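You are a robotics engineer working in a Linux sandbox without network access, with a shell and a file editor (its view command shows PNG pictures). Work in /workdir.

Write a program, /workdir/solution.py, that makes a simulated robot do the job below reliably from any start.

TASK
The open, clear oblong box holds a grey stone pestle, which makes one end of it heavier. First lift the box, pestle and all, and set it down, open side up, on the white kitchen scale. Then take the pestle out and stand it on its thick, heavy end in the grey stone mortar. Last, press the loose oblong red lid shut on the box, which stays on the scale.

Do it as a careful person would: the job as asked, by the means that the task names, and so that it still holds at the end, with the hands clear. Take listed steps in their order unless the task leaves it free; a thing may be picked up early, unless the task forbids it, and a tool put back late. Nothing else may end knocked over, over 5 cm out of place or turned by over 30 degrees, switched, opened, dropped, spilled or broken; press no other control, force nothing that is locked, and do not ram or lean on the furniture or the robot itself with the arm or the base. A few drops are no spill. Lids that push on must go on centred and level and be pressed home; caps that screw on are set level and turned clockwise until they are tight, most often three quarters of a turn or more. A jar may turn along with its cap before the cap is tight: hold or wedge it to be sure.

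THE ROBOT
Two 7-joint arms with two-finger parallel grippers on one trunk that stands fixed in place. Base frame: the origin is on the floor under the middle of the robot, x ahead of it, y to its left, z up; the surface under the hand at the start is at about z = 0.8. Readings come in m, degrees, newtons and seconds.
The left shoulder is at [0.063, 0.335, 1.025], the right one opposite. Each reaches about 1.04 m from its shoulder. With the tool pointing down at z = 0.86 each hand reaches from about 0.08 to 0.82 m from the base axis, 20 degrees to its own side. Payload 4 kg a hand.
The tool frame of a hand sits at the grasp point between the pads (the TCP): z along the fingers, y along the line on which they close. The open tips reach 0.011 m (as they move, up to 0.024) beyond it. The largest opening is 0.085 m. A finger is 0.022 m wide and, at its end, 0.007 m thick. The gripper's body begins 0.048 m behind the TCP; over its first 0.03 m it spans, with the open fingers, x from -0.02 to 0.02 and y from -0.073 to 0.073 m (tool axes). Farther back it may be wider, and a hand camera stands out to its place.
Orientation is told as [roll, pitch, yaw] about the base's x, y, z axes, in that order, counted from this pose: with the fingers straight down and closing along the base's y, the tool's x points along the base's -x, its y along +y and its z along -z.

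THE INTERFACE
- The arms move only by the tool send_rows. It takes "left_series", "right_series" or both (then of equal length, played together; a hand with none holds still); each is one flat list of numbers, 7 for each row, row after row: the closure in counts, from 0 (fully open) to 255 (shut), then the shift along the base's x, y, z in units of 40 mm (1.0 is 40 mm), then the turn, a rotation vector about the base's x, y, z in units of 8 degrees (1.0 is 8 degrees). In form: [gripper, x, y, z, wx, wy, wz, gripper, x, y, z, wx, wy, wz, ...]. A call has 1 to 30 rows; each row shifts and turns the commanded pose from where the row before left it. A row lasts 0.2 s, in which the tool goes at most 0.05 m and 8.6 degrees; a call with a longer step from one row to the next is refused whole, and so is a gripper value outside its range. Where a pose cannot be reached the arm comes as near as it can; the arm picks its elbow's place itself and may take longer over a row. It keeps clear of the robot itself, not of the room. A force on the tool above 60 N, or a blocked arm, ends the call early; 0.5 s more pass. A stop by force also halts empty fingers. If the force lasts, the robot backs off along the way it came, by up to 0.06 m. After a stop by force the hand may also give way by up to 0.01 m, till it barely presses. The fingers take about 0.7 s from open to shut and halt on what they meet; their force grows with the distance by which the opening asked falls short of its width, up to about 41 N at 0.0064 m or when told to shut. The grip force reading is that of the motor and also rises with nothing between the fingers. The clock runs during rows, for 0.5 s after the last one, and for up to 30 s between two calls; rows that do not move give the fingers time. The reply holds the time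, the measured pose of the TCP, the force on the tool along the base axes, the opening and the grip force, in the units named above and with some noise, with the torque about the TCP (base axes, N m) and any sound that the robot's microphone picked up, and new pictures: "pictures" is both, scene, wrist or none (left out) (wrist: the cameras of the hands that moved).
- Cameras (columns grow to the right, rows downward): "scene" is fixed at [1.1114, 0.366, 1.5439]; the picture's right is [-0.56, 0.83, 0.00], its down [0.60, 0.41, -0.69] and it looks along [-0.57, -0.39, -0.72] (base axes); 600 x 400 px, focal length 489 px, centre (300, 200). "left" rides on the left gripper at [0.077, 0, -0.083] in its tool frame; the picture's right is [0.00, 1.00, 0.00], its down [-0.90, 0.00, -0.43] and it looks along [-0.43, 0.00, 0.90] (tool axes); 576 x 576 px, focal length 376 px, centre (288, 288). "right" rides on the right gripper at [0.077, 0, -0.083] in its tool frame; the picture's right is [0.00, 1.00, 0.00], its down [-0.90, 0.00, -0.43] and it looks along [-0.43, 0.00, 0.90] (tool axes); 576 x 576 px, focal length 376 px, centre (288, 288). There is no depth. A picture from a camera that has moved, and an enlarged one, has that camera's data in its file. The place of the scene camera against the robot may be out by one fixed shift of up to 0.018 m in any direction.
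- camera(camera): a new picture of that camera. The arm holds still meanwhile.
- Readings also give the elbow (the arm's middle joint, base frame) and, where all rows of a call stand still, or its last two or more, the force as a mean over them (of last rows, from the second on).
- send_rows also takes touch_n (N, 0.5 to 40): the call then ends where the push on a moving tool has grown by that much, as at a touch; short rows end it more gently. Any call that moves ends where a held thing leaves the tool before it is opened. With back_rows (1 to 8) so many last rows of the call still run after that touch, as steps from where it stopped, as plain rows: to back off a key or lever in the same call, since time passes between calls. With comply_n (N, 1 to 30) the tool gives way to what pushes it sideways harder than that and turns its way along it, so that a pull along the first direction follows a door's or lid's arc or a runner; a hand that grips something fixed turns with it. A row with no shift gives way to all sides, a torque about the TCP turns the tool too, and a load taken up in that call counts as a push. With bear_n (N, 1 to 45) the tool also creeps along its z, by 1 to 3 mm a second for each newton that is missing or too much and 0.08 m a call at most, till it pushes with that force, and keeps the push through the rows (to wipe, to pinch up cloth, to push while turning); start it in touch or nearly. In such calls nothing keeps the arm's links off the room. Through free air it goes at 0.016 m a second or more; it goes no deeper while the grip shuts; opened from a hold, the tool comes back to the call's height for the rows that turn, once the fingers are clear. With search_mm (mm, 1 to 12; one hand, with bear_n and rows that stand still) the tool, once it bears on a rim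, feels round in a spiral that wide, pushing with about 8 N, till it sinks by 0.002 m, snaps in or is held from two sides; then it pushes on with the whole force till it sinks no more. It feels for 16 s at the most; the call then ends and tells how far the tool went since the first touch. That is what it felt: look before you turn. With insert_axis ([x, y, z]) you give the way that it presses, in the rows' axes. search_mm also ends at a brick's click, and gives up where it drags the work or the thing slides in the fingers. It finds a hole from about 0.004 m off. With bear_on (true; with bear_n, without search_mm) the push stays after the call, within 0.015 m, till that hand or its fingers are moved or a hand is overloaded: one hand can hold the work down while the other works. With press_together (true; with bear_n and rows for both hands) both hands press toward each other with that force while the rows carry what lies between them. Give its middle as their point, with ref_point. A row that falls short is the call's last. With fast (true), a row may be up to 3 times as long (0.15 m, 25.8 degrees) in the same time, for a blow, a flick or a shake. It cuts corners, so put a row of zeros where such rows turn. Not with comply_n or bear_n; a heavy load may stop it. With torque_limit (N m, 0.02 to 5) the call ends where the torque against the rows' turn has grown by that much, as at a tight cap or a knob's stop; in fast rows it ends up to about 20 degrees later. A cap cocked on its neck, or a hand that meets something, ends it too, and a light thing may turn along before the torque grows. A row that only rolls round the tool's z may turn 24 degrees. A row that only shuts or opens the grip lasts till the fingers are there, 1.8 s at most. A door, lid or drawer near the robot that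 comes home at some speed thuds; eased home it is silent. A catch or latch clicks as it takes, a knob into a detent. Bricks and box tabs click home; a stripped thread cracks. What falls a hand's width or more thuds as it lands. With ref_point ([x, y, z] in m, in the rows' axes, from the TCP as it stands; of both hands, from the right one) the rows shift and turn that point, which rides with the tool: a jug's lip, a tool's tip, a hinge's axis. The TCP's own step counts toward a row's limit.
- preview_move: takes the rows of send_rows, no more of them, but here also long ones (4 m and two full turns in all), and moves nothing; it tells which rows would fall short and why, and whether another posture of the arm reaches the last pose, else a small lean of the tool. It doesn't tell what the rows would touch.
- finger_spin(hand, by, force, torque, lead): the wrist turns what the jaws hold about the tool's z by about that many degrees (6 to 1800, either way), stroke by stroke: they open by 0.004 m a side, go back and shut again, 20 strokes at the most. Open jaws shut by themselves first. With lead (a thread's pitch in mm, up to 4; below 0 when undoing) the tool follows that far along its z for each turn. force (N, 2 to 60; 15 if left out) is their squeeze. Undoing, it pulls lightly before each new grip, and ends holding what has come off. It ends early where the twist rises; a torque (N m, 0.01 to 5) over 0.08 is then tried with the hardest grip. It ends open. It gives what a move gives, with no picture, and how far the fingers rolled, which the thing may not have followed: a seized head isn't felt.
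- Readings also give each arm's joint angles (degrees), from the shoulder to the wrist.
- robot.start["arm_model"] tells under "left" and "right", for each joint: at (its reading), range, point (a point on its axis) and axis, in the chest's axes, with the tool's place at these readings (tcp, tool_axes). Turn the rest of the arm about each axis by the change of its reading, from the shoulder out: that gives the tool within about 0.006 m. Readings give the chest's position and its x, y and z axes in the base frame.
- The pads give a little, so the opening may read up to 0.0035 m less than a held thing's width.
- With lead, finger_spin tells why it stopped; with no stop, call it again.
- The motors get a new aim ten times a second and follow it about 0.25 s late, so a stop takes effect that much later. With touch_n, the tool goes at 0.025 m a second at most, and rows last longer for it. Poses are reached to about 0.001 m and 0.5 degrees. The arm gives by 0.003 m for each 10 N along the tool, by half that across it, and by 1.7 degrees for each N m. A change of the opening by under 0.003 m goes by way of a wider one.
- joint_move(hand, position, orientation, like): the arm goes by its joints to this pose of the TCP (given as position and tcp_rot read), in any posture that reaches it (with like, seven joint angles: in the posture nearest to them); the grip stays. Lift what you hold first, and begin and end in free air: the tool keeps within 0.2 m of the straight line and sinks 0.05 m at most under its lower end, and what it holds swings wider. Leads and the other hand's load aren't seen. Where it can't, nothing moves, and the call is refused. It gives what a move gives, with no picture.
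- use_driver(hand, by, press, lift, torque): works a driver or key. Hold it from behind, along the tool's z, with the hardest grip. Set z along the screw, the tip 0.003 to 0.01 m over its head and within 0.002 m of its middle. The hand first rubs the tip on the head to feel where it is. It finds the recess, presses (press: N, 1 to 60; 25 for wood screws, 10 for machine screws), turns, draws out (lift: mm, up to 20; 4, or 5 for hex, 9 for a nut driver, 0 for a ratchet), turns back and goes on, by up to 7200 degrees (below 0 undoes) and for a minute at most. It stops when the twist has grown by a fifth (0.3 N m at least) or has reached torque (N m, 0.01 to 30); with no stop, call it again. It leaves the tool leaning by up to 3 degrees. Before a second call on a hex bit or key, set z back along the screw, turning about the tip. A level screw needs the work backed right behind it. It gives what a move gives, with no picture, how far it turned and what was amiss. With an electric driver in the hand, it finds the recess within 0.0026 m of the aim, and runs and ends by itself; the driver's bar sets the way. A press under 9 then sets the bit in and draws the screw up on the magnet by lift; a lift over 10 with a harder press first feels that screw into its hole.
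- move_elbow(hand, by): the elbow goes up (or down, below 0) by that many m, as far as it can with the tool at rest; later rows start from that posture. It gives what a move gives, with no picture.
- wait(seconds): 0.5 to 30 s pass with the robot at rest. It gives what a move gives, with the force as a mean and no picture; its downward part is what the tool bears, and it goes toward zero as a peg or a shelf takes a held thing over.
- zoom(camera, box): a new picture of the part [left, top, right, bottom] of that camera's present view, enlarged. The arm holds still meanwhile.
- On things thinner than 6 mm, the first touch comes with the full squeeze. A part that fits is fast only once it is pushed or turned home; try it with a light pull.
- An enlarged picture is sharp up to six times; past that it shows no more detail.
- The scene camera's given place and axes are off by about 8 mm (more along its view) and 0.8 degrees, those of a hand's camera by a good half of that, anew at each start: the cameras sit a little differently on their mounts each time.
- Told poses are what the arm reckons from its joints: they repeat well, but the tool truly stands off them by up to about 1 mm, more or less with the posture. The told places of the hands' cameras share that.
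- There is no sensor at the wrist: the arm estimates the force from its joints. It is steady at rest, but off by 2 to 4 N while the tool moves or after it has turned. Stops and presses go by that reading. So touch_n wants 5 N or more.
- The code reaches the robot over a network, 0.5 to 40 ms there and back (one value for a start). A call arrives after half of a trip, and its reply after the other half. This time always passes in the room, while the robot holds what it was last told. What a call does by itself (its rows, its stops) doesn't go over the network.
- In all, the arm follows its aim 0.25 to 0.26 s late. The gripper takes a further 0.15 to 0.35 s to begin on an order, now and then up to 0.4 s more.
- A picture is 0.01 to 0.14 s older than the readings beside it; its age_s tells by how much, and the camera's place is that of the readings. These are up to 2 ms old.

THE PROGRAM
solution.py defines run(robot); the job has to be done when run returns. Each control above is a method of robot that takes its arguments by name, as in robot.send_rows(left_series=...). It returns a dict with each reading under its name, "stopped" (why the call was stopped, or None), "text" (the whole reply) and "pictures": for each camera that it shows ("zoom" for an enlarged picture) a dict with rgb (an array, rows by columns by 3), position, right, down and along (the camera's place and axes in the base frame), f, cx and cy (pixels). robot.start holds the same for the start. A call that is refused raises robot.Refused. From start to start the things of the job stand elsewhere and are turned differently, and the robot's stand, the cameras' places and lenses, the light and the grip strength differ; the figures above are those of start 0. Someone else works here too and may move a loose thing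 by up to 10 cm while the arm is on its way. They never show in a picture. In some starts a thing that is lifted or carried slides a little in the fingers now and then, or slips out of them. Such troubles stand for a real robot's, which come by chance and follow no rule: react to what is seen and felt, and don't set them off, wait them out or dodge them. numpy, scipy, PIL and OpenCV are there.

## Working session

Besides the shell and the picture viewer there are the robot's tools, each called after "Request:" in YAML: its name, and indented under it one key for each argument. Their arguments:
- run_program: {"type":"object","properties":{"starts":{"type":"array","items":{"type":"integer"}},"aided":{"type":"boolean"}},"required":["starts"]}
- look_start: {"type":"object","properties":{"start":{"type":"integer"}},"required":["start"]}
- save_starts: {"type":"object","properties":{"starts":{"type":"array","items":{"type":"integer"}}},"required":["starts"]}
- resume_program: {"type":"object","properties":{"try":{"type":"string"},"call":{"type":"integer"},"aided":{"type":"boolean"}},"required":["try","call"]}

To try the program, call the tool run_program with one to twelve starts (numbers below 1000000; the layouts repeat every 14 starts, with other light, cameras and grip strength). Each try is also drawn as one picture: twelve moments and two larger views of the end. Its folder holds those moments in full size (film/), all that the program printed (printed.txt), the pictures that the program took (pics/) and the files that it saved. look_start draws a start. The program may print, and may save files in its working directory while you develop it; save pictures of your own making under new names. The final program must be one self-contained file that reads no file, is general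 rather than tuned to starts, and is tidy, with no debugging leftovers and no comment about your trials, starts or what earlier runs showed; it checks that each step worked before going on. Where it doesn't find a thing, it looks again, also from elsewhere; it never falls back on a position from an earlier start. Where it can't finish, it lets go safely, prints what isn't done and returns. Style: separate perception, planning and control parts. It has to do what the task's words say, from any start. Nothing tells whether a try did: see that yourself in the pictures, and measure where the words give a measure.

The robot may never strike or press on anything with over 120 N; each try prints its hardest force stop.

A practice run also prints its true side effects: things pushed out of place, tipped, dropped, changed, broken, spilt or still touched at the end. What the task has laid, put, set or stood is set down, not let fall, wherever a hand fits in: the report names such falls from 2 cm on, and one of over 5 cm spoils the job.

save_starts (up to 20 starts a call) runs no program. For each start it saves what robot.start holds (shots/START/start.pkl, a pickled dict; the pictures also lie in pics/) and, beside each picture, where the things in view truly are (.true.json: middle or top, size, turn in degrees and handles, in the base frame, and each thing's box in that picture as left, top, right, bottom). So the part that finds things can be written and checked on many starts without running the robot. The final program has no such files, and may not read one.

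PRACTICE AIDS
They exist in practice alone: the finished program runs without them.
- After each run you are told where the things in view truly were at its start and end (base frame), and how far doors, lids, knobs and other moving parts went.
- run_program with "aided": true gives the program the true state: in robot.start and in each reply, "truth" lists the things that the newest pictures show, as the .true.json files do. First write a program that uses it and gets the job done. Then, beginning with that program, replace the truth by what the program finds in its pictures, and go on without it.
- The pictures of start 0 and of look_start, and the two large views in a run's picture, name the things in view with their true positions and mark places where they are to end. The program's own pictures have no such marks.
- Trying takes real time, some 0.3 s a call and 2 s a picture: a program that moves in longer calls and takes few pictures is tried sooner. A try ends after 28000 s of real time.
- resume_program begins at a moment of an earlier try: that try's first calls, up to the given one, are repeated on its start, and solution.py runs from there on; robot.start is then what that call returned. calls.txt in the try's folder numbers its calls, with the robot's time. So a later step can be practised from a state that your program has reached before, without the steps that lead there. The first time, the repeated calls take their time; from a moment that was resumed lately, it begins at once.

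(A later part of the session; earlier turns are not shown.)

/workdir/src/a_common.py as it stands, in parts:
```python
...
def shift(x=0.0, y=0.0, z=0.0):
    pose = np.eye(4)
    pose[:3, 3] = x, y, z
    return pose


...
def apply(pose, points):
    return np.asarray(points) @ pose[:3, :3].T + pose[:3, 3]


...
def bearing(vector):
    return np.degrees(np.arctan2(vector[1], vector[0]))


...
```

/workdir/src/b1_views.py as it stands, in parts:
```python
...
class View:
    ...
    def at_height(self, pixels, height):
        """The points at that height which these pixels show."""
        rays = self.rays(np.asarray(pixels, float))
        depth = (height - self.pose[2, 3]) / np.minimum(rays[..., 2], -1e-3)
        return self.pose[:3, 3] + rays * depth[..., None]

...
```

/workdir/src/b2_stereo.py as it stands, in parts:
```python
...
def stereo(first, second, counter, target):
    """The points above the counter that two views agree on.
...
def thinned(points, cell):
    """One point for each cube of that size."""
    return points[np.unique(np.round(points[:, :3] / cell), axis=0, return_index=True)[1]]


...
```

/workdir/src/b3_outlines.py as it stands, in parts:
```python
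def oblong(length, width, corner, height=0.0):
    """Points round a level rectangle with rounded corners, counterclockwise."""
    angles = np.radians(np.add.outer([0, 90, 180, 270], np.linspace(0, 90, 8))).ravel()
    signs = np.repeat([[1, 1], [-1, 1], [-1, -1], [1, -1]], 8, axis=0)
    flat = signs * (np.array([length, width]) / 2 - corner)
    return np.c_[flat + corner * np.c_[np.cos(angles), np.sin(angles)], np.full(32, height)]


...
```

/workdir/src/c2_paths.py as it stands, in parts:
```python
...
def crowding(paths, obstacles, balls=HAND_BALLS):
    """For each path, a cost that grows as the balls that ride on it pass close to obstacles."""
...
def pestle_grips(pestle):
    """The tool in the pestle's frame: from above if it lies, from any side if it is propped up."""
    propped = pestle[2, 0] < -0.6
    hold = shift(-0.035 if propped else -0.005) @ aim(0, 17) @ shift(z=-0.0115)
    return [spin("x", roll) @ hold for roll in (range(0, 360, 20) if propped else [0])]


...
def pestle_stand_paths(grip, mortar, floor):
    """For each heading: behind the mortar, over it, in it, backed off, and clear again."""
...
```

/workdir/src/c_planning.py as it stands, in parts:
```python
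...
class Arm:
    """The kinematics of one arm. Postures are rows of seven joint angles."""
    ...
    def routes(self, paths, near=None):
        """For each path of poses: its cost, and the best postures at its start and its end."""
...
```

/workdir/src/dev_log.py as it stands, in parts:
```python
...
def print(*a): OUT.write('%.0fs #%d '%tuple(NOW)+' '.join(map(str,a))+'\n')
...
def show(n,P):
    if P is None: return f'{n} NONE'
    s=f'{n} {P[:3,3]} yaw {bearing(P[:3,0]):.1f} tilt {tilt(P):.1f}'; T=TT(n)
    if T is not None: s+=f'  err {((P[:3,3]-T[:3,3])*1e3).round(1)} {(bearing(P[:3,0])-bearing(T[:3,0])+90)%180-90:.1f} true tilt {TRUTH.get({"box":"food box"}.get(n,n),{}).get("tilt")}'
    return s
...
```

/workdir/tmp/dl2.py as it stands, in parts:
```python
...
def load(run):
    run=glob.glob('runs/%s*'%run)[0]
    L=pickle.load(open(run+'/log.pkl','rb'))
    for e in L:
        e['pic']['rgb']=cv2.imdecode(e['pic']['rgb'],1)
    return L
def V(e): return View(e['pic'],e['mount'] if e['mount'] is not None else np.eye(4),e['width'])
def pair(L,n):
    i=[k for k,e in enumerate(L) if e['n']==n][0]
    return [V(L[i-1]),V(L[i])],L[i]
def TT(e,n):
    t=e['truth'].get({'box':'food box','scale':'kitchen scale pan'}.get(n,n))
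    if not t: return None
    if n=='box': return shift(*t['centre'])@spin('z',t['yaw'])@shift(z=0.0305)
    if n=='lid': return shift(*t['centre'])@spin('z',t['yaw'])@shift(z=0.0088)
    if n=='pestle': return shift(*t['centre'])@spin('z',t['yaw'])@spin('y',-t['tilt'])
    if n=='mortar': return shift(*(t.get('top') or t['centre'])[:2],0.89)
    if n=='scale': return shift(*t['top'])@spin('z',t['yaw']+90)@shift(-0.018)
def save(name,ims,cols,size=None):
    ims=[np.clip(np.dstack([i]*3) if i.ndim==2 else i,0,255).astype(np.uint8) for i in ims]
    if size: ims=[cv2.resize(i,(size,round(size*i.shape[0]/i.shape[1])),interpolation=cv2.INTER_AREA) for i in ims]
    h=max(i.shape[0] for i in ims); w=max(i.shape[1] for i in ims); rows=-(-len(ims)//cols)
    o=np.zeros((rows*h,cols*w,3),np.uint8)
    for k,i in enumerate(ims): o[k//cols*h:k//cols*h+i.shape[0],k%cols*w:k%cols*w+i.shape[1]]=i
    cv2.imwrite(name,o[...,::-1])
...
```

```bash
cd /workdir; for d in runs/030_*; do echo == $d; grep -v 'route\|lag follow' $d/out.txt | cut -c1-170 | sed 's/true tilt/tt/' | awk '/STEP pestle_into_mortar True/{f=1} f||/: |stop|NONE/' | head -60; done
```

```text
== runs/030_start201
203s #110    stop send_rows row 25 (right hand): the force on the tool changed by as much as was asked; the commanded
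220s #122 STEP pestle_into_mortar True
229s #128 see lid [0.7563 0.0932 0.828 ] yaw 45.0 tilt 1.4  err [-0.7  1.2  1.2] 0.0 tt 0  (0.3s)
237s #134 see box [0.5232 0.0174 0.8784] yaw -73.9 tilt 0.0  err [-0.8  0.4 -0.1] 0.1 tt 0  (3.7s)
255s #142 recheck box [0.5226 0.0177 0.8784] yaw 106.3 tilt 0.0  err [-1.4  0.7 -0.1] 0.3 tt 0
263s #146 follow lid [0.7561 0.0924 0.8261] yaw 45.4 tilt 0.0  err [-0.9  0.4 -0.7] 0.4 tt 0
266s #148   feel 6 False [-0.2  0.3  3.1] F [ 1.  -0.3  4.7]
267s #150 follow lid [0.7559 0.0928 0.8261] yaw 45.3 tilt 0.0  err [-1.1  0.8 -0.7] 0.3 tt 0
268s #151   shut 0.012
269s #153 follow lid [0.7564 0.0926 0.8261] yaw 45.4 tilt 0.0  err [-0.6  0.6 -0.7] 0.4 tt 0
271s #154    stop send_rows row 9 (left hand): the held thing left the tool; the commanded pose is now the measured o
273s #155 press_lid: the left hand was stopped in row 9 (left hand): the held thing left the tool; the commanded pose is now the measured one
282s #163 see lid [0.7466 0.0864 0.8271] yaw 41.8 tilt 1.2  err [0.6 0.4 0.3] -0.2 tt 0  (0.4s)
290s #169 see box [0.5232 0.0168 0.8784] yaw 106.4 tilt 0.0  err [-0.8 -0.2 -0.1] 0.4 tt 0  (4.1s)
304s #176 recheck box [0.5228 0.0177 0.8784] yaw 106.3 tilt 0.0  err [-1.2  0.7 -0.1] 0.3 tt 0
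312s #180 follow lid [0.7457 0.0861 0.8261] yaw 42.2 tilt 0.0  err [-0.3  0.1 -0.7] 0.2 tt 0
316s #182    stop send_rows row 5 (left hand): the force on the tool changed by as much as was asked; the commanded p
316s #182   feel 6 True [ 0.6 -0.7  3.3] F [1.5 2.  3.2]
317s #184 follow lid [0.7454 0.0866 0.8261] yaw 41.9 tilt 0.0  err [-0.6  0.6 -0.7] -0.1 tt 0
318s #185   shut 0.012
319s #187 follow lid [0.7452 0.0868 0.8261] yaw 42.1 tilt 0.0  err [-0.8  0.8 -0.7] 0.1 tt 0
324s #190 follow lid [0.5227 0.0196 0.9119] yaw 106.0 tilt 0.2  err [-1.3  0.6 -0.9] -0.0 tt 0
324s #190    slide [  -0.0289    0.2689    0.     1000.    ] [   1.2709   -1.0266    0.     1000.    ] [ 0.      0.0002 -0.0612]
328s #193 press_lid: the left hand fell 0.017 m, 1 degrees short
338s #201 see lid [0.5158 0.1094 0.8358] yaw 49.9 tilt 6.1  err [ 0.8  1.4 -2. ] -0.1 tt 5  (0.5s)
345s #207 see lid [0.5165 0.1102 0.8364] yaw 49.8 tilt 6.3  err [ 1.5  2.2 -1.4] -0.2 tt 5  (0.3s)
352s #213 see box NONE  (3.4s)
362s #219 see box NONE far (5.5s)
374s #225 see box [0.6886 0.0715 0.8604] yaw 61.3 tilt 0.0  err [ 3.6 -1.5 -9.1] 1.3 tt 9 far (5.6s)
386s #231 see box [0.6887 0.0736 0.8604] yaw 61.4 tilt 0.0  err [ 3.7  0.6 -9.1] 1.4 tt 9  (2.8s)
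395s #238 recheck box [0.6875 0.0722 0.8604] yaw 61.5 tilt 0.0  err [ 2.5 -0.8 -9.1] 1.5 tt 9
401s #242 follow lid [0.5163 0.1101 0.8364] yaw 49.8 tilt 6.3  err [ 1.3  2.1 -1.4] -0.2 tt 5
404s #244   feel 6 False [0.3 0.3 2.3] F [-2.   0.1  4.3]
405s #246 follow lid [0.5157 0.1094 0.8365] yaw 49.6 tilt 6.3  err [-0.3  0.4 -2.3] -0.4 tt 8
406s #247   shut 0.012
407s #249 follow lid [0.5166 0.1104 0.8364] yaw 49.3 tilt 6.3  err [-0.4  0.4 -2.4] 0.3 tt 8
410s #252 follow lid [0.6869 0.072  0.8937] yaw 61.2 tilt 0.1  err [-1.1 -0.  -2.1] 0.2 tt 1
410s #252    slide [   1.4008    0.016     0.     1000.    ] [   0.1547   -0.3629    0.     1000.    ] [-0.      0.0004  0.2097]
415s #255 press_lid: the left hand fell 0.014 m, 1 degrees short
424s #263 see lid [0.6214 0.0975 0.8521] yaw 71.8 tilt 34.7  err [-4.6  3.5 -2.7] -0.2 tt 35  (0.3s)
430s #269 see lid [0.6219 0.0981 0.8521] yaw 72.1 tilt 34.4  err [-4.1  4.1 -2.7] 0.1 tt 35  (0.2s)
437s #275 see box [0.7001 0.0634 0.8604] yaw 43.9 tilt 0.0  err [-0.9  0.4 -0.1] -0.1 tt 0  (2.7s)
446s #282 recheck box [0.6992 0.0632 0.8604] yaw 43.7 tilt 0.0  err [-1.8  0.2 -0.1] -0.3 tt 0
452s #286 follow lid [0.6226 0.0982 0.8524] yaw 72.2 tilt 34.4  err [-3.4  4.2 -2.4] 0.2 tt 35
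456s #288   feel 6 False [-0.2 -0.2 -0.1] F [ 1.1 -0.5  1.4]
456s #290 follow lid [0.6222 0.0989 0.8519] yaw 73.0 tilt 34.4  err [-3.8  3.9 -2.9] -1.0 tt 33
458s #291   shut 0.012
459s #293 follow lid [0.6224 0.0999 0.8517] yaw 73.1 tilt 34.4  err [-3.6  3.9 -3.1] -0.9 tt 33
462s #296 follow lid [0.6987 0.0643 0.894 ] yaw 44.4 tilt 0.0  err [-0.3  1.3 -0.8] 0.4 tt 3
462s #296    slide [   1.0657    0.0635   -0.     1000.    ] [  -0.5575    0.1895    0.     1000.    ] [-0.     -0.0001 -0.1192]
466s #300 STEP lid_onto_box False
466s #300 STEP press_lid False
474s #308 see lid [0.7013 0.0645 0.8691] yaw 43.0 tilt 0.3  err [-0.7  0.5 -0.7] 0.0 tt 0  (0.3s)
474s #308 STEP lid_onto_box True
474s #308 press_lid: it is out of reach
474s #308 see lid [0.7013 0.0645 0.8691] yaw 43.0 tilt 0.3  err [-0.7  0.5 -0.7] 0.0 tt 0  (0.3s)
474s #308 STEP lid_onto_box True
474s #308 press_lid: it is out of reach
474s #308 see lid [0.7013 0.0645 0.8691] yaw 43.0 tilt 0.3  err [-0.7  0.5 -0.7] 0.0 tt 0  (0.3s)
474s #308 STEP lid_onto_box True
== runs/030_start202
36s #28 see mortar NONE far (0.1s)
234s #120    stop send_rows row 24 (right hand): the force on the tool changed by as much as was asked; the commanded
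248s #131 STEP pestle_into_mortar True
263s #138 see lid [0.7921 0.0574 0.8283] yaw 44.7 tilt 1.1  err [0.1 0.4 1.5] -0.3 tt 0  (0.2s)
271s #144 see box [ 0.5581 -0.0198  0.8784] yaw 134.7 tilt 0.0  err [ 0.1  0.2 -0.1] -0.3 tt 0  (4.2s)
288s #152 recheck box [ 0.5575 -0.0187  0.8784] yaw 135.0 tilt 0.0  err [-0.5  1.3 -0.1] 0.0 tt 0
297s #156 follow lid [0.7925 0.0576 0.8265] yaw 45.0 tilt 0.0  err [ 0.5  0.6 -0.3] -0.0 tt 0
300s #158   feel 6 False [0.  0.1 2.6] F [-1.4 -0.6  2.6]
301s #160 follow lid [0.7927 0.0577 0.8265] yaw 45.0 tilt 0.0  err [ 0.7  0.7 -0.3] -0.0 tt 0
303s #161   shut 0.0121
304s #163 follow lid [0.7938 0.0582 0.8265] yaw 44.9 tilt 0.0  err [ 0.8  1.2 -0.3] -0.1 tt 0
308s #164    stop send_rows row 17 (left hand): the held thing left the tool; the commanded pose is now the measured 
309s #165 press_lid: the left hand was stopped in row 17 (left hand): the held thing left the tool; the commanded pose is now the measured one
318s #173 see lid [0.6342 0.0587 0.8341] yaw 134.0 tilt 25.1  err [ 3.2  3.7 -2.7] -0.0 tt 25  (0.5s)
325s #179 see lid [0.6352 0.0596 0.8358] yaw 134.2 tilt 25.7  err [ 4.2  4.6 -1. ] 0.2 tt 25  (0.3s)
335s #185 see box [ 0.558  -0.0195  0.8784] yaw 134.8 tilt 0.0  err [ 0.   0.5 -0.1] -0.2 tt 0  (4.3s)
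352s #193 recheck box [ 0.5573 -0.0199  0.8784] yaw 134.8 tilt 0.0  err [-0.7  0.1 -0.1] -0.2 tt 0
359s #197 follow lid [0.6349 0.059  0.8361] yaw 133.9 tilt 25.7  err [ 3.9  4.  -0.7] -0.1 tt 25
363s #199   feel 6 False [-0.4  0.3  0.7] F [ 0.  -0.3  1.8]
364s #201 follow lid [0.6348 0.0594 0.836 ] yaw 133.9 tilt 25.7  err [ 3.8  4.4 -0.8] -0.1 tt 25
365s #202   shut 0.0121
366s #204 follow lid [0.6335 0.0605 0.8361] yaw 134.2 tilt 25.7  err [ 3.5  4.5 -0.7] 0.2 tt 25
370s #207 follow lid [ 0.5567 -0.0202  0.9117] yaw 134.8 tilt 0.1  err [-1.3  0.8  2.9] 0.8 tt 2
370s #207    slide [   1.7289    0.2357    0.     1000.    ] [  -0.3279    0.8304    0.     1000.    ] [ 0.    -0.     0.015]
374s #211 STEP lid_onto_box False
374s #211 STEP press_lid False
384s #219 see lid [ 0.5587 -0.0219  0.8912] yaw 134.5 tilt 7.3  err [-0.3  0.1 -0.6] -0.5 tt 7  (0.2s)
392s #221   shut 0.0
396s #223   feel 6 False [-0.4 -0.2 -0.5] F [-0.6  0.1 -0.4]
398s #225 STEP nudge None
398s #225 STEP lid_onto_box False
398s #225 STEP press_lid False
411s #233 see lid [ 0.5679 -0.0111  0.8867] yaw 135.1 tilt 2.0  err [ 0.9  0.9 -1.1] 0.1 tt 0  (0.4s)
411s #233 STEP lid_onto_box True
416s #235   shut 0.0
420s #237   feel 38 False [ 1.   1.  23.3] F [-7.4 -4.9 29.8]
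420s #237 STEP press_lid False
428s #245 see lid [ 0.5666 -0.0116  0.8853] yaw 135.1 tilt 0.5  err [ 0.6  1.4 -0.5] 0.1 tt 0  (0.5s)
428s #245 STEP lid_onto_box True
433s #247   shut 0.0
437s #249   feel 38 False [ 1.2  0.6 24.5] F [-6.8 -7.  35.4]
437s #249 STEP press_lid False
446s #257 see lid [ 0.5662 -0.0117  0.8856] yaw 135.1 tilt 1.0  err [ 0.2  1.3 -0.2] 0.1 tt 0  (0.2s)
446s #257 STEP lid_onto_box True
450s #259   shut 0.0
454s #261   feel 38 False [ 0.7  0.7 24.3] F [-6.5 -5.4 33.4]
454s #261 STEP press_lid False
462s #269 see lid [ 0.5663 -0.0118  0.8855] yaw 135.2 tilt 1.0  err [ 0.3  1.2 -0.3] 0.2 tt 0  (0.2s)
462s #269 STEP lid_onto_box True
466s #271   shut 0.0
470s #273   feel 38 False [ 1.3  0.6 24.5] F [-7.9 -6.9 32.2]
470s #273 STEP press_lid False
479s #281 see lid [ 0.5658 -0.0118  0.8854] yaw 135.1 tilt 1.0  err [-0.2  1.2 -0.4] 0.1 tt 0  (0.4s)
479s #281 STEP lid_onto_box True
484s #283   shut 0.0
488s #285   feel 38 False [ 0.7  0.6 24.7] F [-7.1 -7.5 34.2]
488s #285 STEP press_lid False
496s #293 see lid [ 0.5663 -0.0117  0.8855] yaw 135.0 tilt 1.3  err [ 0.3  1.3 -0.3] 0.0 tt 0  (0.5s)
496s #293 STEP lid_onto_box True
501s #295   shut 0.0
== runs/030_start203
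46s #29 see mortar NONE far (0.1s)
192s #100    stop send_rows row 26 (left hand): the force on the tool changed by as much as was asked; the commanded 
238s #122    stop send_rows row 22 (left hand): the force on the tool changed by as much as was asked; the commanded 
256s #134 STEP pestle_into_mortar True
264s #140 see lid [0.8284 0.0911 0.8282] yaw 44.2 tilt 0.4  err [ 1.4 -0.9  1.4] -0.8 tt 0  (0.3s)
272s #146 see box [0.5965 0.0137 0.8792] yaw 104.6 tilt 0.0  err [ 1.5 -0.3  0.7] -0.4 tt 0  (3.9s)
286s #153 recheck box [0.5964 0.0132 0.8792] yaw 104.8 tilt 0.0  err [ 1.4 -0.8  0.7] -0.2 tt 0
294s #157 follow lid [0.829  0.0902 0.8275] yaw 44.3 tilt 0.0  err [ 2.  -1.8  0.7] -0.7 tt 0
298s #159   feel 6 False [0.4 0.3 1.3] F [-1.3 -0.5  1.5]
299s #161 follow lid [0.8299 0.0904 0.8275] yaw 44.4 tilt 0.0  err [ 1.9 -1.6  0.7] -0.6 tt 0
300s #162   shut 0.0121
301s #164 follow lid [0.8296 0.0904 0.8275] yaw 44.3 tilt 0.0  err [ 2.6 -1.6  0.7] -0.7 tt 0
306s #167 follow lid [0.5964 0.0132 0.9135] yaw 104.5 tilt 0.1  err [ 2.4  0.2 -0.3] -0.5 tt 0
306s #167    slide [  -0.2106    0.2095    0.     1000.    ] [  -0.8657    1.032     0.     1000.    ] [ 0.0002  0.0004 -0.1883]
310s #171 STEP lid_onto_box False
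310s #171 STEP press_lid False
318s #179 see lid [0.5986 0.0114 0.8879] yaw 104.2 tilt 0.4  err [ 1.6 -1.6  0.1] -0.8 tt 0  (0.2s)
318s #179 STEP lid_onto_box True
323s #181   shut 0.0
326s #183   feel 38 False [ 0.7 -0.9 22.4] F [-5.5  3.5 28. ]
326s #183 STEP press_lid False
337s #191 see lid [0.5989 0.0113 0.8865] yaw 104.2 tilt 0.3  err [ 1.9 -0.7  0.7] -0.8 tt 0  (0.2s)
337s #191 STEP lid_onto_box True
342s #193   shut 0.0
346s #195   feel 38 False [ 0.9 -0.5 23.8] F [-6.7  4.1 32. ]
346s #195 STEP press_lid False
354s #203 see lid [0.599  0.0108 0.8866] yaw 104.2 tilt 0.5  err [ 1.  -1.2  0.8] -0.8 tt 0  (0.3s)
354s #203 STEP lid_onto_box True
359s #205   shut 0.0
363s #207   feel 38 False [ 0.9 -0.1 23.6] F [-7.3  5.1 31.5]
363s #207 STEP press_lid False
371s #215 see lid [0.5997 0.0108 0.8868] yaw 104.2 tilt 0.4  err [ 1.7 -1.2  1. ] -0.8 tt 0  (0.2s)
371s #215 STEP lid_onto_box True
376s #217   shut 0.0
380s #219   feel 38 False [ 0.9 -0.4 23.6] F [-6.1  3.6 30.6]
380s #219 STEP press_lid False
388s #227 see lid [0.5998 0.0108 0.8866] yaw 104.2 tilt 0.2  err [ 1.8 -0.2  0.8] -0.8 tt 0  (0.2s)
388s #227 STEP lid_onto_box True
393s #229   shut 0.0
397s #231   feel 38 False [ 0.7 -0.2 23.6] F [-8.1  4.7 33.4]
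397s #231 STEP press_lid False
405s #239 see lid [0.6005 0.01   0.8866] yaw 104.2 tilt 0.3  err [ 1.5 -1.   0.8] -0.8 tt 0  (0.2s)
405s #239 STEP lid_onto_box True
410s #241   shut 0.0
414s #243   feel 38 False [ 0.9 -0.5 23.6] F [-7.4  5.8 31.7]
414s #243 STEP press_lid False
422s #251 see lid [0.6013 0.0092 0.8867] yaw 104.2 tilt 0.4  err [ 1.3 -0.8  0.9] -0.8 tt 0  (0.3s)
422s #251 STEP lid_onto_box True
428s #253   shut 0.0
432s #255   feel 38 False [ 1.  -0.7 23.6] F [-7.4  4.3 31.5]
432s #255 STEP press_lid False
440s #263 see lid [0.6014 0.0093 0.8868] yaw 104.2 tilt 0.3  err [ 1.4 -0.7  1. ] -0.8 tt 0  (0.1s)
440s #263 STEP lid_onto_box True
444s #265   shut 0.0
448s #267   feel 38 False [ 1.1 -0.8 23.5] F [-6.8  4.5 30. ]
448s #267 STEP press_lid False
450s #268 Not done: pressing the lid shut on the box
== runs/030_start204
47s #29 see mortar NONE far (0.0s)
54s #35 see mortar NONE far (0.1s)
190s #105    stop send_rows row 5 (left hand): the arm was blocked; the commanded pose is now the measured one
193s #106    stop send_rows row 4 (left hand): the arm was blocked; the commanded pose is now the measured one
193s #106 pestle_into_mortar: the left hand was stopped in row 4 (left hand): the arm was blocked; the commanded pose is now the measured one
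196s #107    stop send_rows row 4 (left hand): the arm was blocked; the commanded pose is now the measured one
199s #108    stop send_rows row 4 (left hand): the arm was blocked; the commanded pose is now the measured one
199s #108 pestle_into_mortar: the left hand was stopped in row 4 (left hand): the arm was blocked; the commanded pose is now the measured one
202s #109    stop send_rows row 4 (left hand): the arm was blocked; the commanded pose is now the measured one
204s #110    stop send_rows row 4 (left hand): the arm was blocked; the commanded pose is now the measured one
204s #110 pestle_into_mortar: the left hand was stopped in row 4 (left hand): the arm was blocked; the commanded pose is now the measured one
207s #111    stop send_rows row 4 (left hand): the arm was blocked; the commanded pose is now the measured one
209s #112 pestle_into_mortar: the left hand fell 0.090 m, 2 degrees short
212s #113    stop send_rows row 3 (left hand): the arm was blocked; the commanded pose is now the measured one
213s #114 pestle_into_mortar: the left hand fell 0.088 m, 2 degrees short
216s #115    stop send_rows row 3 (left hand): the arm was blocked; the commanded pose is now the measured one
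218s #116 pestle_into_mortar: the left hand fell 0.087 m, 2 degrees short
221s #117    stop send_rows row 3 (left hand): the arm was blocked; the commanded pose is now the measured one
223s #118 pestle_into_mortar: the left hand fell 0.085 m, 2 degrees short
226s #119    stop send_rows row 3 (left hand): the arm was blocked; the commanded pose is now the measured one
227s #120 Withdrawing: the left hand fell 0.085 m, 1 degrees short
227s #120 Not done: standing the pestle in the mortar; pressing the lid shut on the box
```

```bash
cd /workdir
grep 'lag\|route' runs/030_start201/out.txt | cut -c1-200 | sed -n '18,40p'; echo; cut -c1-220 runs/030_start204/out.txt | sed 's/true tilt/tt/' | sed -n '14,52p'
```

```text
168s #99   route left 4/8 cost 0.57 (0.0s)
187s #106   route right 13/24 cost 0.73 (0.2s)
208s #113   route right 52/80 cost 0.43 (0.6s)
220s #122   route right 28/80 cost 0.56 (0.6s)
229s #128   route right 3/80 cost 0.07 (0.8s)
237s #134   route left 15/48 cost 2.41 (1.0s)
237s #134   route right 3/8 cost 0.56 (0.0s)
273s #155   route left 12/80 cost 0.60 (0.8s)
282s #163   route left 5/80 cost 0.10 (0.8s)
290s #169   route left 14/48 cost 2.07 (1.0s)
325s #191   lag follow left [ 1. -3. 16.] [-0. -1. -0.] at [ 0.5419 -0.059   0.9098] q [ 52.   44.3  18.5  64.9  -5.3  66.  -53.2] want 
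326s #192   lag follow left [-0.  1. -7.] [0. 0. 0.] at [ 0.5433 -0.0622  0.933 ] q [ 52.   44.2  18.6  65.   -5.2  66.  -53.2] want 
328s #193   lag follow left [ -2.   4. -17.] [ 1. -0.  0.] at [0.6844 0.0361 0.933 ] q [22.2 51.7 -3.1 50.3 -1.1 68.8 24.1] want 
328s #193   route left 5/80 cost 0.11 (0.7s)
338s #201   route left 30/80 cost 0.07 (0.7s)
345s #207   route left 5/80 cost 0.08 (0.7s)
352s #213   route left 12/80 cost 0.65 (0.4s)
362s #219   route left 12/80 cost 1.04 (0.5s)
374s #225   route left 30/80 cost 0.06 (0.5s)
386s #231   route left 8/48 cost 1.26 (0.6s)
412s #253   lag follow left [ 2.  2. 14.] [-0. -1. -0.] at [0.7215 0.1428 0.891 ] q [14.8 51.   1.2 53.9 -4.  64.3 15.7] want 
415s #255   lag follow left [ -2.  -2. -14.] [0. 1. 0.] at [0.5654 0.1745 0.9063] q [ 6.6 34.8 -7.6 89.3 -7.1 51.3 31. ] want 
415s #255   route left 5/80 cost 0.31 (0.4s)

70s #47 see mortar [ 0.9932 -0.1383  0.8906] yaw 0.0 tilt 0.0  err [ 0.2 -0.3  0.6] 0.0 tt 0  (0.2s)
70s #47   route left 12/80 cost 0.70 (0.8s)
81s #53 see box [0.6813 0.2603 0.8613] yaw 40.8 tilt 0.0  err [-0.7 -0.7  0.8] -0.2 tt 0 far (7.7s)
81s #53   route left 5/80 cost 0.04 (0.9s)
95s #59 see box [0.6812 0.2604 0.8613] yaw 40.9 tilt 0.0  err [-0.8 -0.6  0.8] -0.1 tt 0  (2.1s)
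95s #59 see pestle [0.6815 0.2593 0.8439] yaw -130.0 tilt 18.4  err [-0.5  0.3  0.9] 0.0 tt 18  (2.1s)
95s #59   route left 5/80 cost 0.07 (0.8s)
106s #65 see scale [0.5444 0.0639 0.8186] yaw -44.9 tilt 0.0  err [0.2 0.2 0.6] 0.1 tt None  (0.1s)
106s #65   route left 9/24 cost 6.30 (0.7s)
114s #68 recheck box [0.6816 0.26   0.8613] yaw 40.9 tilt 0.0  err [-0.4 -1.   0.8] -0.1 tt 0
121s #71   feel 8 False [-0.   0.3  0.1] F [ 0.5  0.  -0.6]
122s #72   shut 0.0078
129s #75   lag follow left [ 2. -0.  6.] [-0. -2.  0.] at [0.5148 0.0513 0.8703] q [  36.8   38.4    8.9   84.3   -6.    56.3 -101.9] want 
129s #75   feel 14 False [ 1.5 -0.1  6.1] F [-1.7  0.2  6.9]
131s #76 STEP box_onto_scale False
131s #76   route left 4/80 cost 0.21 (0.8s)
143s #84 see box [0.5585 0.0515 0.8793] yaw 76.0 tilt 0.0  err [ 0.5 -0.5  0.8] -0.0 tt 0  (3.8s)
143s #84 see pestle [0.5594 0.0505 0.8619] yaw -94.8 tilt 18.2  err [ 0.4 -0.5  0.9] 0.2 tt 18  (1.6s)
143s #84 STEP box_onto_scale True
143s #84   route left 68/80 cost 0.84 (0.6s)
156s #90 see mortar [ 0.9928 -0.1381  0.8906] yaw 0.0 tilt 0.0  err [-0.2 -0.1  0.6] 0.0 tt 0  (0.1s)
156s #90   route left 4/80 cost 0.13 (0.7s)
165s #96 see pestle [0.5592 0.0503 0.8619] yaw -94.9 tilt 18.3  err [ 0.2 -0.7  0.9] 0.1 tt 18  (2.1s)
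165s #96   route left 0/1 cost 6.00 (0.3s)
177s #100   feel 8 False [ 0.3 -0.4  0. ] F [-0.1  0.9 -0.9]
179s #101   shut 0.0285
181s #102   route left 10/24 cost 6.23 (0.2s)
190s #105    stop send_rows row 5 (left hand): the arm was blocked; the commanded pose is now the measured one
193s #106    stop send_rows row 4 (left hand): the arm was blocked; the commanded pose is now the measured one
193s #106 pestle_into_mortar: the left hand was stopped in row 4 (left hand): the arm was blocked; the commanded pose is now the measured one
193s #106   route left 60/80 cost 0.81 (0.7s)
196s #107    stop send_rows row 4 (left hand): the arm was blocked; the commanded pose is now the measured one
199s #108    stop send_rows row 4 (left hand): the arm was blocked; the commanded pose is now the measured one
199s #108 pestle_into_mortar: the left hand was stopped in row 4 (left hand): the arm was blocked; the commanded pose is now the measured one
199s #108   route left 60/80 cost 0.82 (0.7s)
202s #109    stop send_rows row 4 (left hand): the arm was blocked; the commanded pose is now the measured one
204s #110    stop send_rows row 4 (left hand): the arm was blocked; the commanded pose is now the measured one
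204s #110 pestle_into_mortar: the left hand was stopped in row 4 (left hand): the arm was blocked; the commanded pose is now the measured one
204s #110   route left 60/80 cost 0.82 (0.7s)
```

View /workdir/runs/030_start204/film.png

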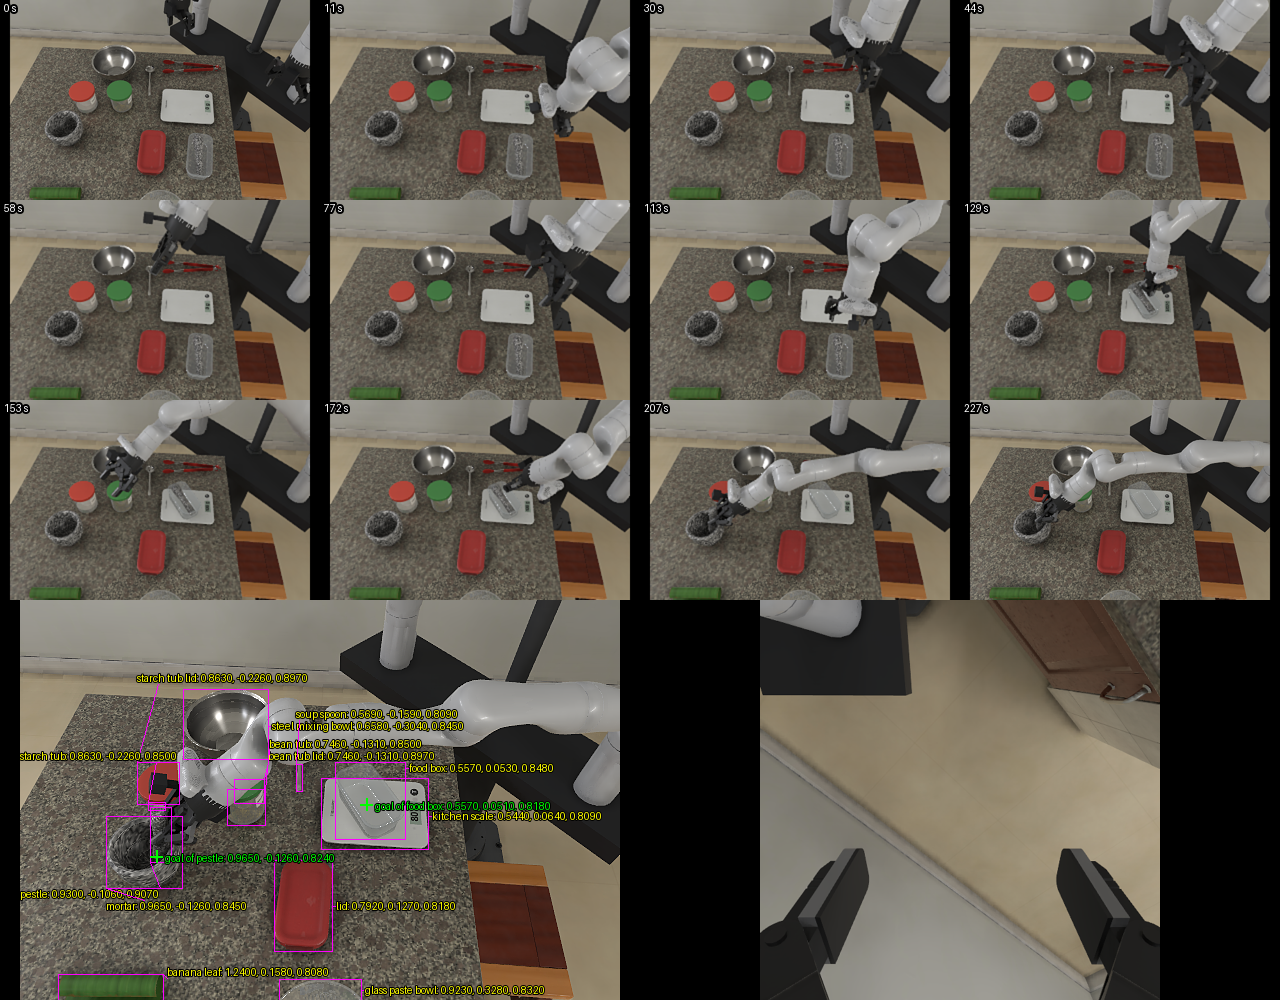

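```bash
cd /workdir && cat > tmp/w6.py <<'EOF'
exec(open('tmp/dl2.py').read())
ims=[]
for run,ns in (('030_start201',(184,187,190,296)),('030_start202',(204,207,210)),('030_start203',(161,164,167,170))):
    E={e['n']:e for e in load(run)}
    for n in ns:
        if n in E: ims.append(V(E[n]).rgb[100:500]); print(run,n,E[n]['truth']['lid'],E[n]['truth']['food box']['centre'],E[n]['pose'][:3,3])
save('tmp/o.png',ims,3)
EOF
python3 tmp/w6.py | cut -c1-420
```

```text
030_start201 184 {'name': 'lid', 'centre': [0.746, 0.086, 0.818], 'size': [0.17, 0.098, 0.017], 'yaw': -138.0, 'tilt': 0, 'foot_top_z': [0.81, 0.827]} [0.524, 0.017, 0.848] [0.685  0.0353 0.8485]
030_start201 187 {'name': 'lid', 'centre': [0.746, 0.086, 0.818], 'size': [0.17, 0.098, 0.017], 'yaw': -138.0, 'tilt': 0, 'foot_top_z': [0.81, 0.827]} [0.524, 0.017, 0.848] [0.6851 0.0353 0.849 ]
030_start201 190 {'name': 'lid', 'centre': [0.524, 0.019, 0.904], 'size': [0.17, 0.098, 0.017], 'yaw': -74.0, 'tilt': 0, 'foot_top_z': [0.895, 0.913]} [0.524, 0.017, 0.848] [ 0.5419 -0.0586  0.9345]
030_start201 296 {'name': 'lid', 'centre': [0.699, 0.063, 0.886], 'size': [0.17, 0.098, 0.017], 'yaw': -136.0, 'tilt': 3, 'foot_top_z': [0.874, 0.899]} [0.701, 0.063, 0.83] [0.6379 0.0122 0.9138]
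030_start202 204 {'name': 'lid', 'centre': [0.63, 0.056, 0.828], 'size': [0.17, 0.098, 0.017], 'yaw': 134.0, 'tilt': 25, 'foot_top_z': [0.8, 0.857]} [0.558, -0.02, 0.848] [0.6891 0.0013 0.86  ]
030_start202 207 {'name': 'lid', 'centre': [0.558, -0.021, 0.9], 'size': [0.17, 0.098, 0.017], 'yaw': 134.0, 'tilt': 2, 'foot_top_z': [0.888, 0.911]} [0.558, -0.02, 0.848] [ 0.6058 -0.0853  0.9329]
030_start202 210 {'name': 'lid', 'centre': [0.559, -0.022, 0.885], 'size': [0.17, 0.098, 0.017], 'yaw': 135.0, 'tilt': 8, 'foot_top_z': [0.868, 0.902]} [0.559, -0.02, 0.85] [ 0.6068 -0.0865  0.9128]
030_start203 161 {'name': 'lid', 'centre': [0.828, 0.092, 0.818], 'size': [0.17, 0.098, 0.017], 'yaw': -135.0, 'tilt': 0, 'foot_top_z': [0.81, 0.827]} [0.595, 0.014, 0.848] [0.7672 0.041  0.8486]
030_start203 164 {'name': 'lid', 'centre': [0.827, 0.092, 0.818], 'size': [0.17, 0.098, 0.017], 'yaw': -135.0, 'tilt': 0, 'foot_top_z': [0.81, 0.827]} [0.595, 0.014, 0.848] [0.7664 0.0414 0.8491]
030_start203 167 {'name': 'lid', 'centre': [0.594, 0.013, 0.905], 'size': [0.17, 0.098, 0.017], 'yaw': -75.0, 'tilt': 0, 'foot_top_z': [0.896, 0.913]} [0.595, 0.014, 0.848] [ 0.6084 -0.0649  0.935 ]
030_start203 170 {'name': 'lid', 'centre': [0.595, 0.012, 0.886], 'size': [0.17, 0.098, 0.017], 'yaw': -75.0, 'tilt': 6, 'foot_top_z': [0.871, 0.901]} [0.597, 0.013, 0.85] [ 0.6087 -0.0659  0.9141]
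```

View /workdir/tmp/o.png

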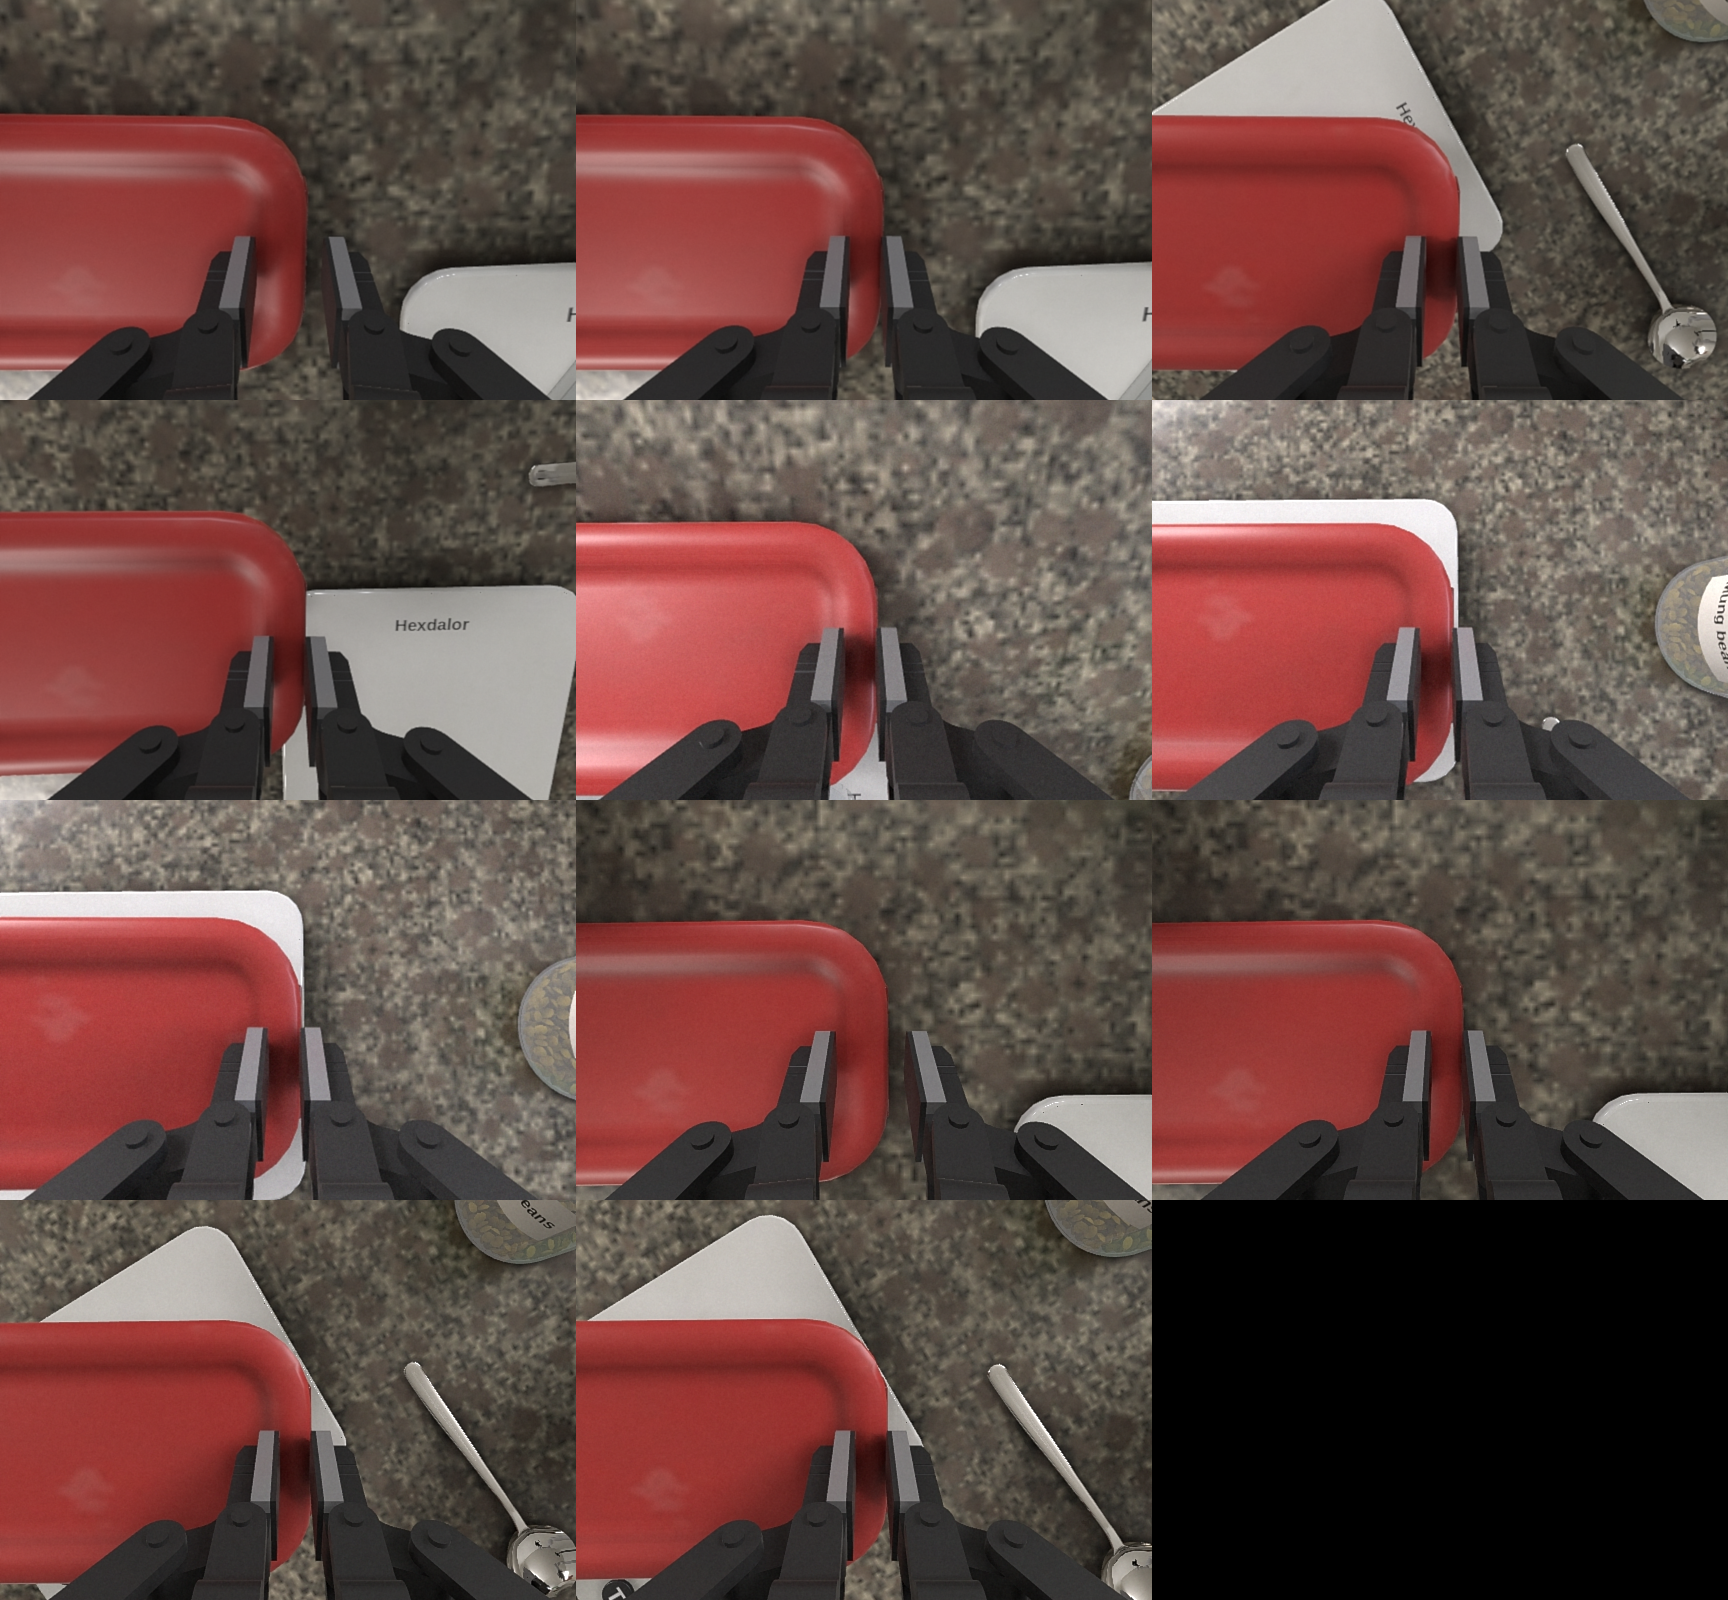

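```bash
cd /workdir
cat > tmp/w7.py <<'EOF'
exec(open('tmp/dl2.py').read())
L=load('030_start204'); st=pickle.load(open('shots/8/start.pkl','rb'))
arms=[Arm(st,s) for s in ('left','right')]
C=[]
for n in (23,29,35,41,47,53,59,65,84,90,96):
    try: vs,e=pair(L,n)
    except Exception: print('no',n); continue
    c=stereo(*vs,0.8006,vs[0].at_height([310,175],0.85)); C.append(c[c[:,2]>0.85,:3])
C=thinned(np.vstack(C),0.005); pickle.dump(C,open('tmp/C204.pkl','wb'))
im=np.zeros((900,900,3),np.uint8)
for p in C[np.argsort(C[:,2])]:
    cv2.circle(im,(int(450-p[1]*1000),int(900-(p[0]-0.35)*1000)),2,[int(x) for x in cv2.applyColorMap(np.uint8([[np.clip((p[2]-0.85)/0.15*255,0,255)]]),cv2.COLORMAP_JET)[0,0]],-1)
cv2.imwrite('tmp/o.png',im)
M=shift(0.993,-0.138,0.8906); P=TT(e,'pestle'); B=TT(e,'box')
for h in (M,P,B,shift(0.682,0.26,0)): C=C[np.linalg.norm(C[:,:2]-h[:2,3],axis=1)>0.1]
O=np.vstack([C,apply(M,oblong(0.125,0.125,0.0625))])
g=pestle_grips(P)[0]; S=pestle_stand_paths(g,M,1.0); cr=crowding(S,O)
for i in range(24): print(i,round(bearing(S[i][2][:3,2])),cr[i].round(1),[a.routes([S[i]])[0].round(1) for a in arms])
for s in range(14):
    import json
    T=json.load(open(glob.glob(f'shots/{s}/pics/*scene.true.json')[0])); T=T if isinstance(T,list) else T.get('things',T); T={t['name']:t for t in reversed(T)}
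    f=lambda n:np.array((T[n].get('centre') or T[n].get('top'))[:2]) if n in T else np.zeros(2)
    print(s,f('mortar'),[np.linalg.norm(f('mortar')-a.shoulder[:2]).round(3) for a in arms],f('bean tub')-f('mortar'),f('starch tub')-f('mortar'))
EOF
python3 tmp/w7.py
```

```text
0 180 28.3 [array([inf]), array([inf])]
1 -165 19.2 [array([inf]), array([inf])]
2 -150 0.7 [array([inf]), array([inf])]
3 -135 0.1 [array([inf]), array([inf])]
4 -120 5.2 [array([inf]), array([inf])]
5 -105 67.4 [array([inf]), array([inf])]
6 -90 0.1 [array([inf]), array([inf])]
7 -75 0.0 [array([inf]), array([inf])]
8 -60 0.1 [array([inf]), array([inf])]
9 -45 33.1 [array([inf]), array([inf])]
10 -30 0.1 [array([5.6]), array([inf])]
11 -15 4.9 [array([inf]), array([0.7])]
12 0 9.2 [array([inf]), array([0.7])]
13 15 13.3 [array([inf]), array([0.7])]
14 30 9.5 [array([inf]), array([0.7])]
15 45 10.7 [array([inf]), array([0.9])]
16 60 14.9 [array([inf]), array([inf])]
17 75 31.8 [array([inf]), array([inf])]
18 90 55.6 [array([inf]), array([inf])]
19 105 54.7 [array([inf]), array([inf])]
20 120 38.2 [array([inf]), array([inf])]
21 135 48.8 [array([inf]), array([inf])]
22 150 46.7 [array([inf]), array([inf])]
23 165 44.8 [array([inf]), array([inf])]
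0 [ 0.965 -0.069] [np.float64(0.994), np.float64(0.941)] [-0.254 -0.097] [-0.965  0.069]
1 [ 0.891 -0.119] [np.float64(0.95), np.float64(0.857)] [-0.145 -0.083] [-0.028 -0.178]
2 [0. 0.] [np.float64(0.338), np.float64(0.341)] [ 0.711 -0.166] [0. 0.]
3 [ 0.978 -0.125] [np.float64(1.03), np.float64(0.94)] [-0.978  0.125] [-0.978  0.125]
4 [ 0.994 -0.109] [np.float64(1.037), np.float64(0.959)] [-0.213 -0.128] [-0.994  0.109]
5 [0. 0.] [np.float64(0.338), np.float64(0.341)] [ 0.711 -0.166] [0. 0.]
6 [0. 0.] [np.float64(0.338), np.float64(0.341)] [ 0.746 -0.202] [0. 0.]
7 [0.977 0.024] [np.float64(0.971), np.float64(0.983)] [-0.196 -0.19 ] [-0.977 -0.024]
8 [ 0.993 -0.139] [np.float64(1.049), np.float64(0.951)] [-0.247  0.008] [-0.993  0.139]
9 [ 0.915 -0.048] [np.float64(0.94), np.float64(0.9)] [-0.169 -0.154] [-0.915  0.048]
10 [0. 0.] [np.float64(0.338), np.float64(0.341)] [ 0.711 -0.166] [0. 0.]
11 [0. 0.] [np.float64(0.338), np.float64(0.341)] [0.72  0.385] [0. 0.]
12 [0. 0.] [np.float64(0.338), np.float64(0.341)] [ 0.711 -0.166] [0. 0.]
13 [0. 0.] [np.float64(0.338), np.float64(0.341)] [0. 0.] [0. 0.]
```

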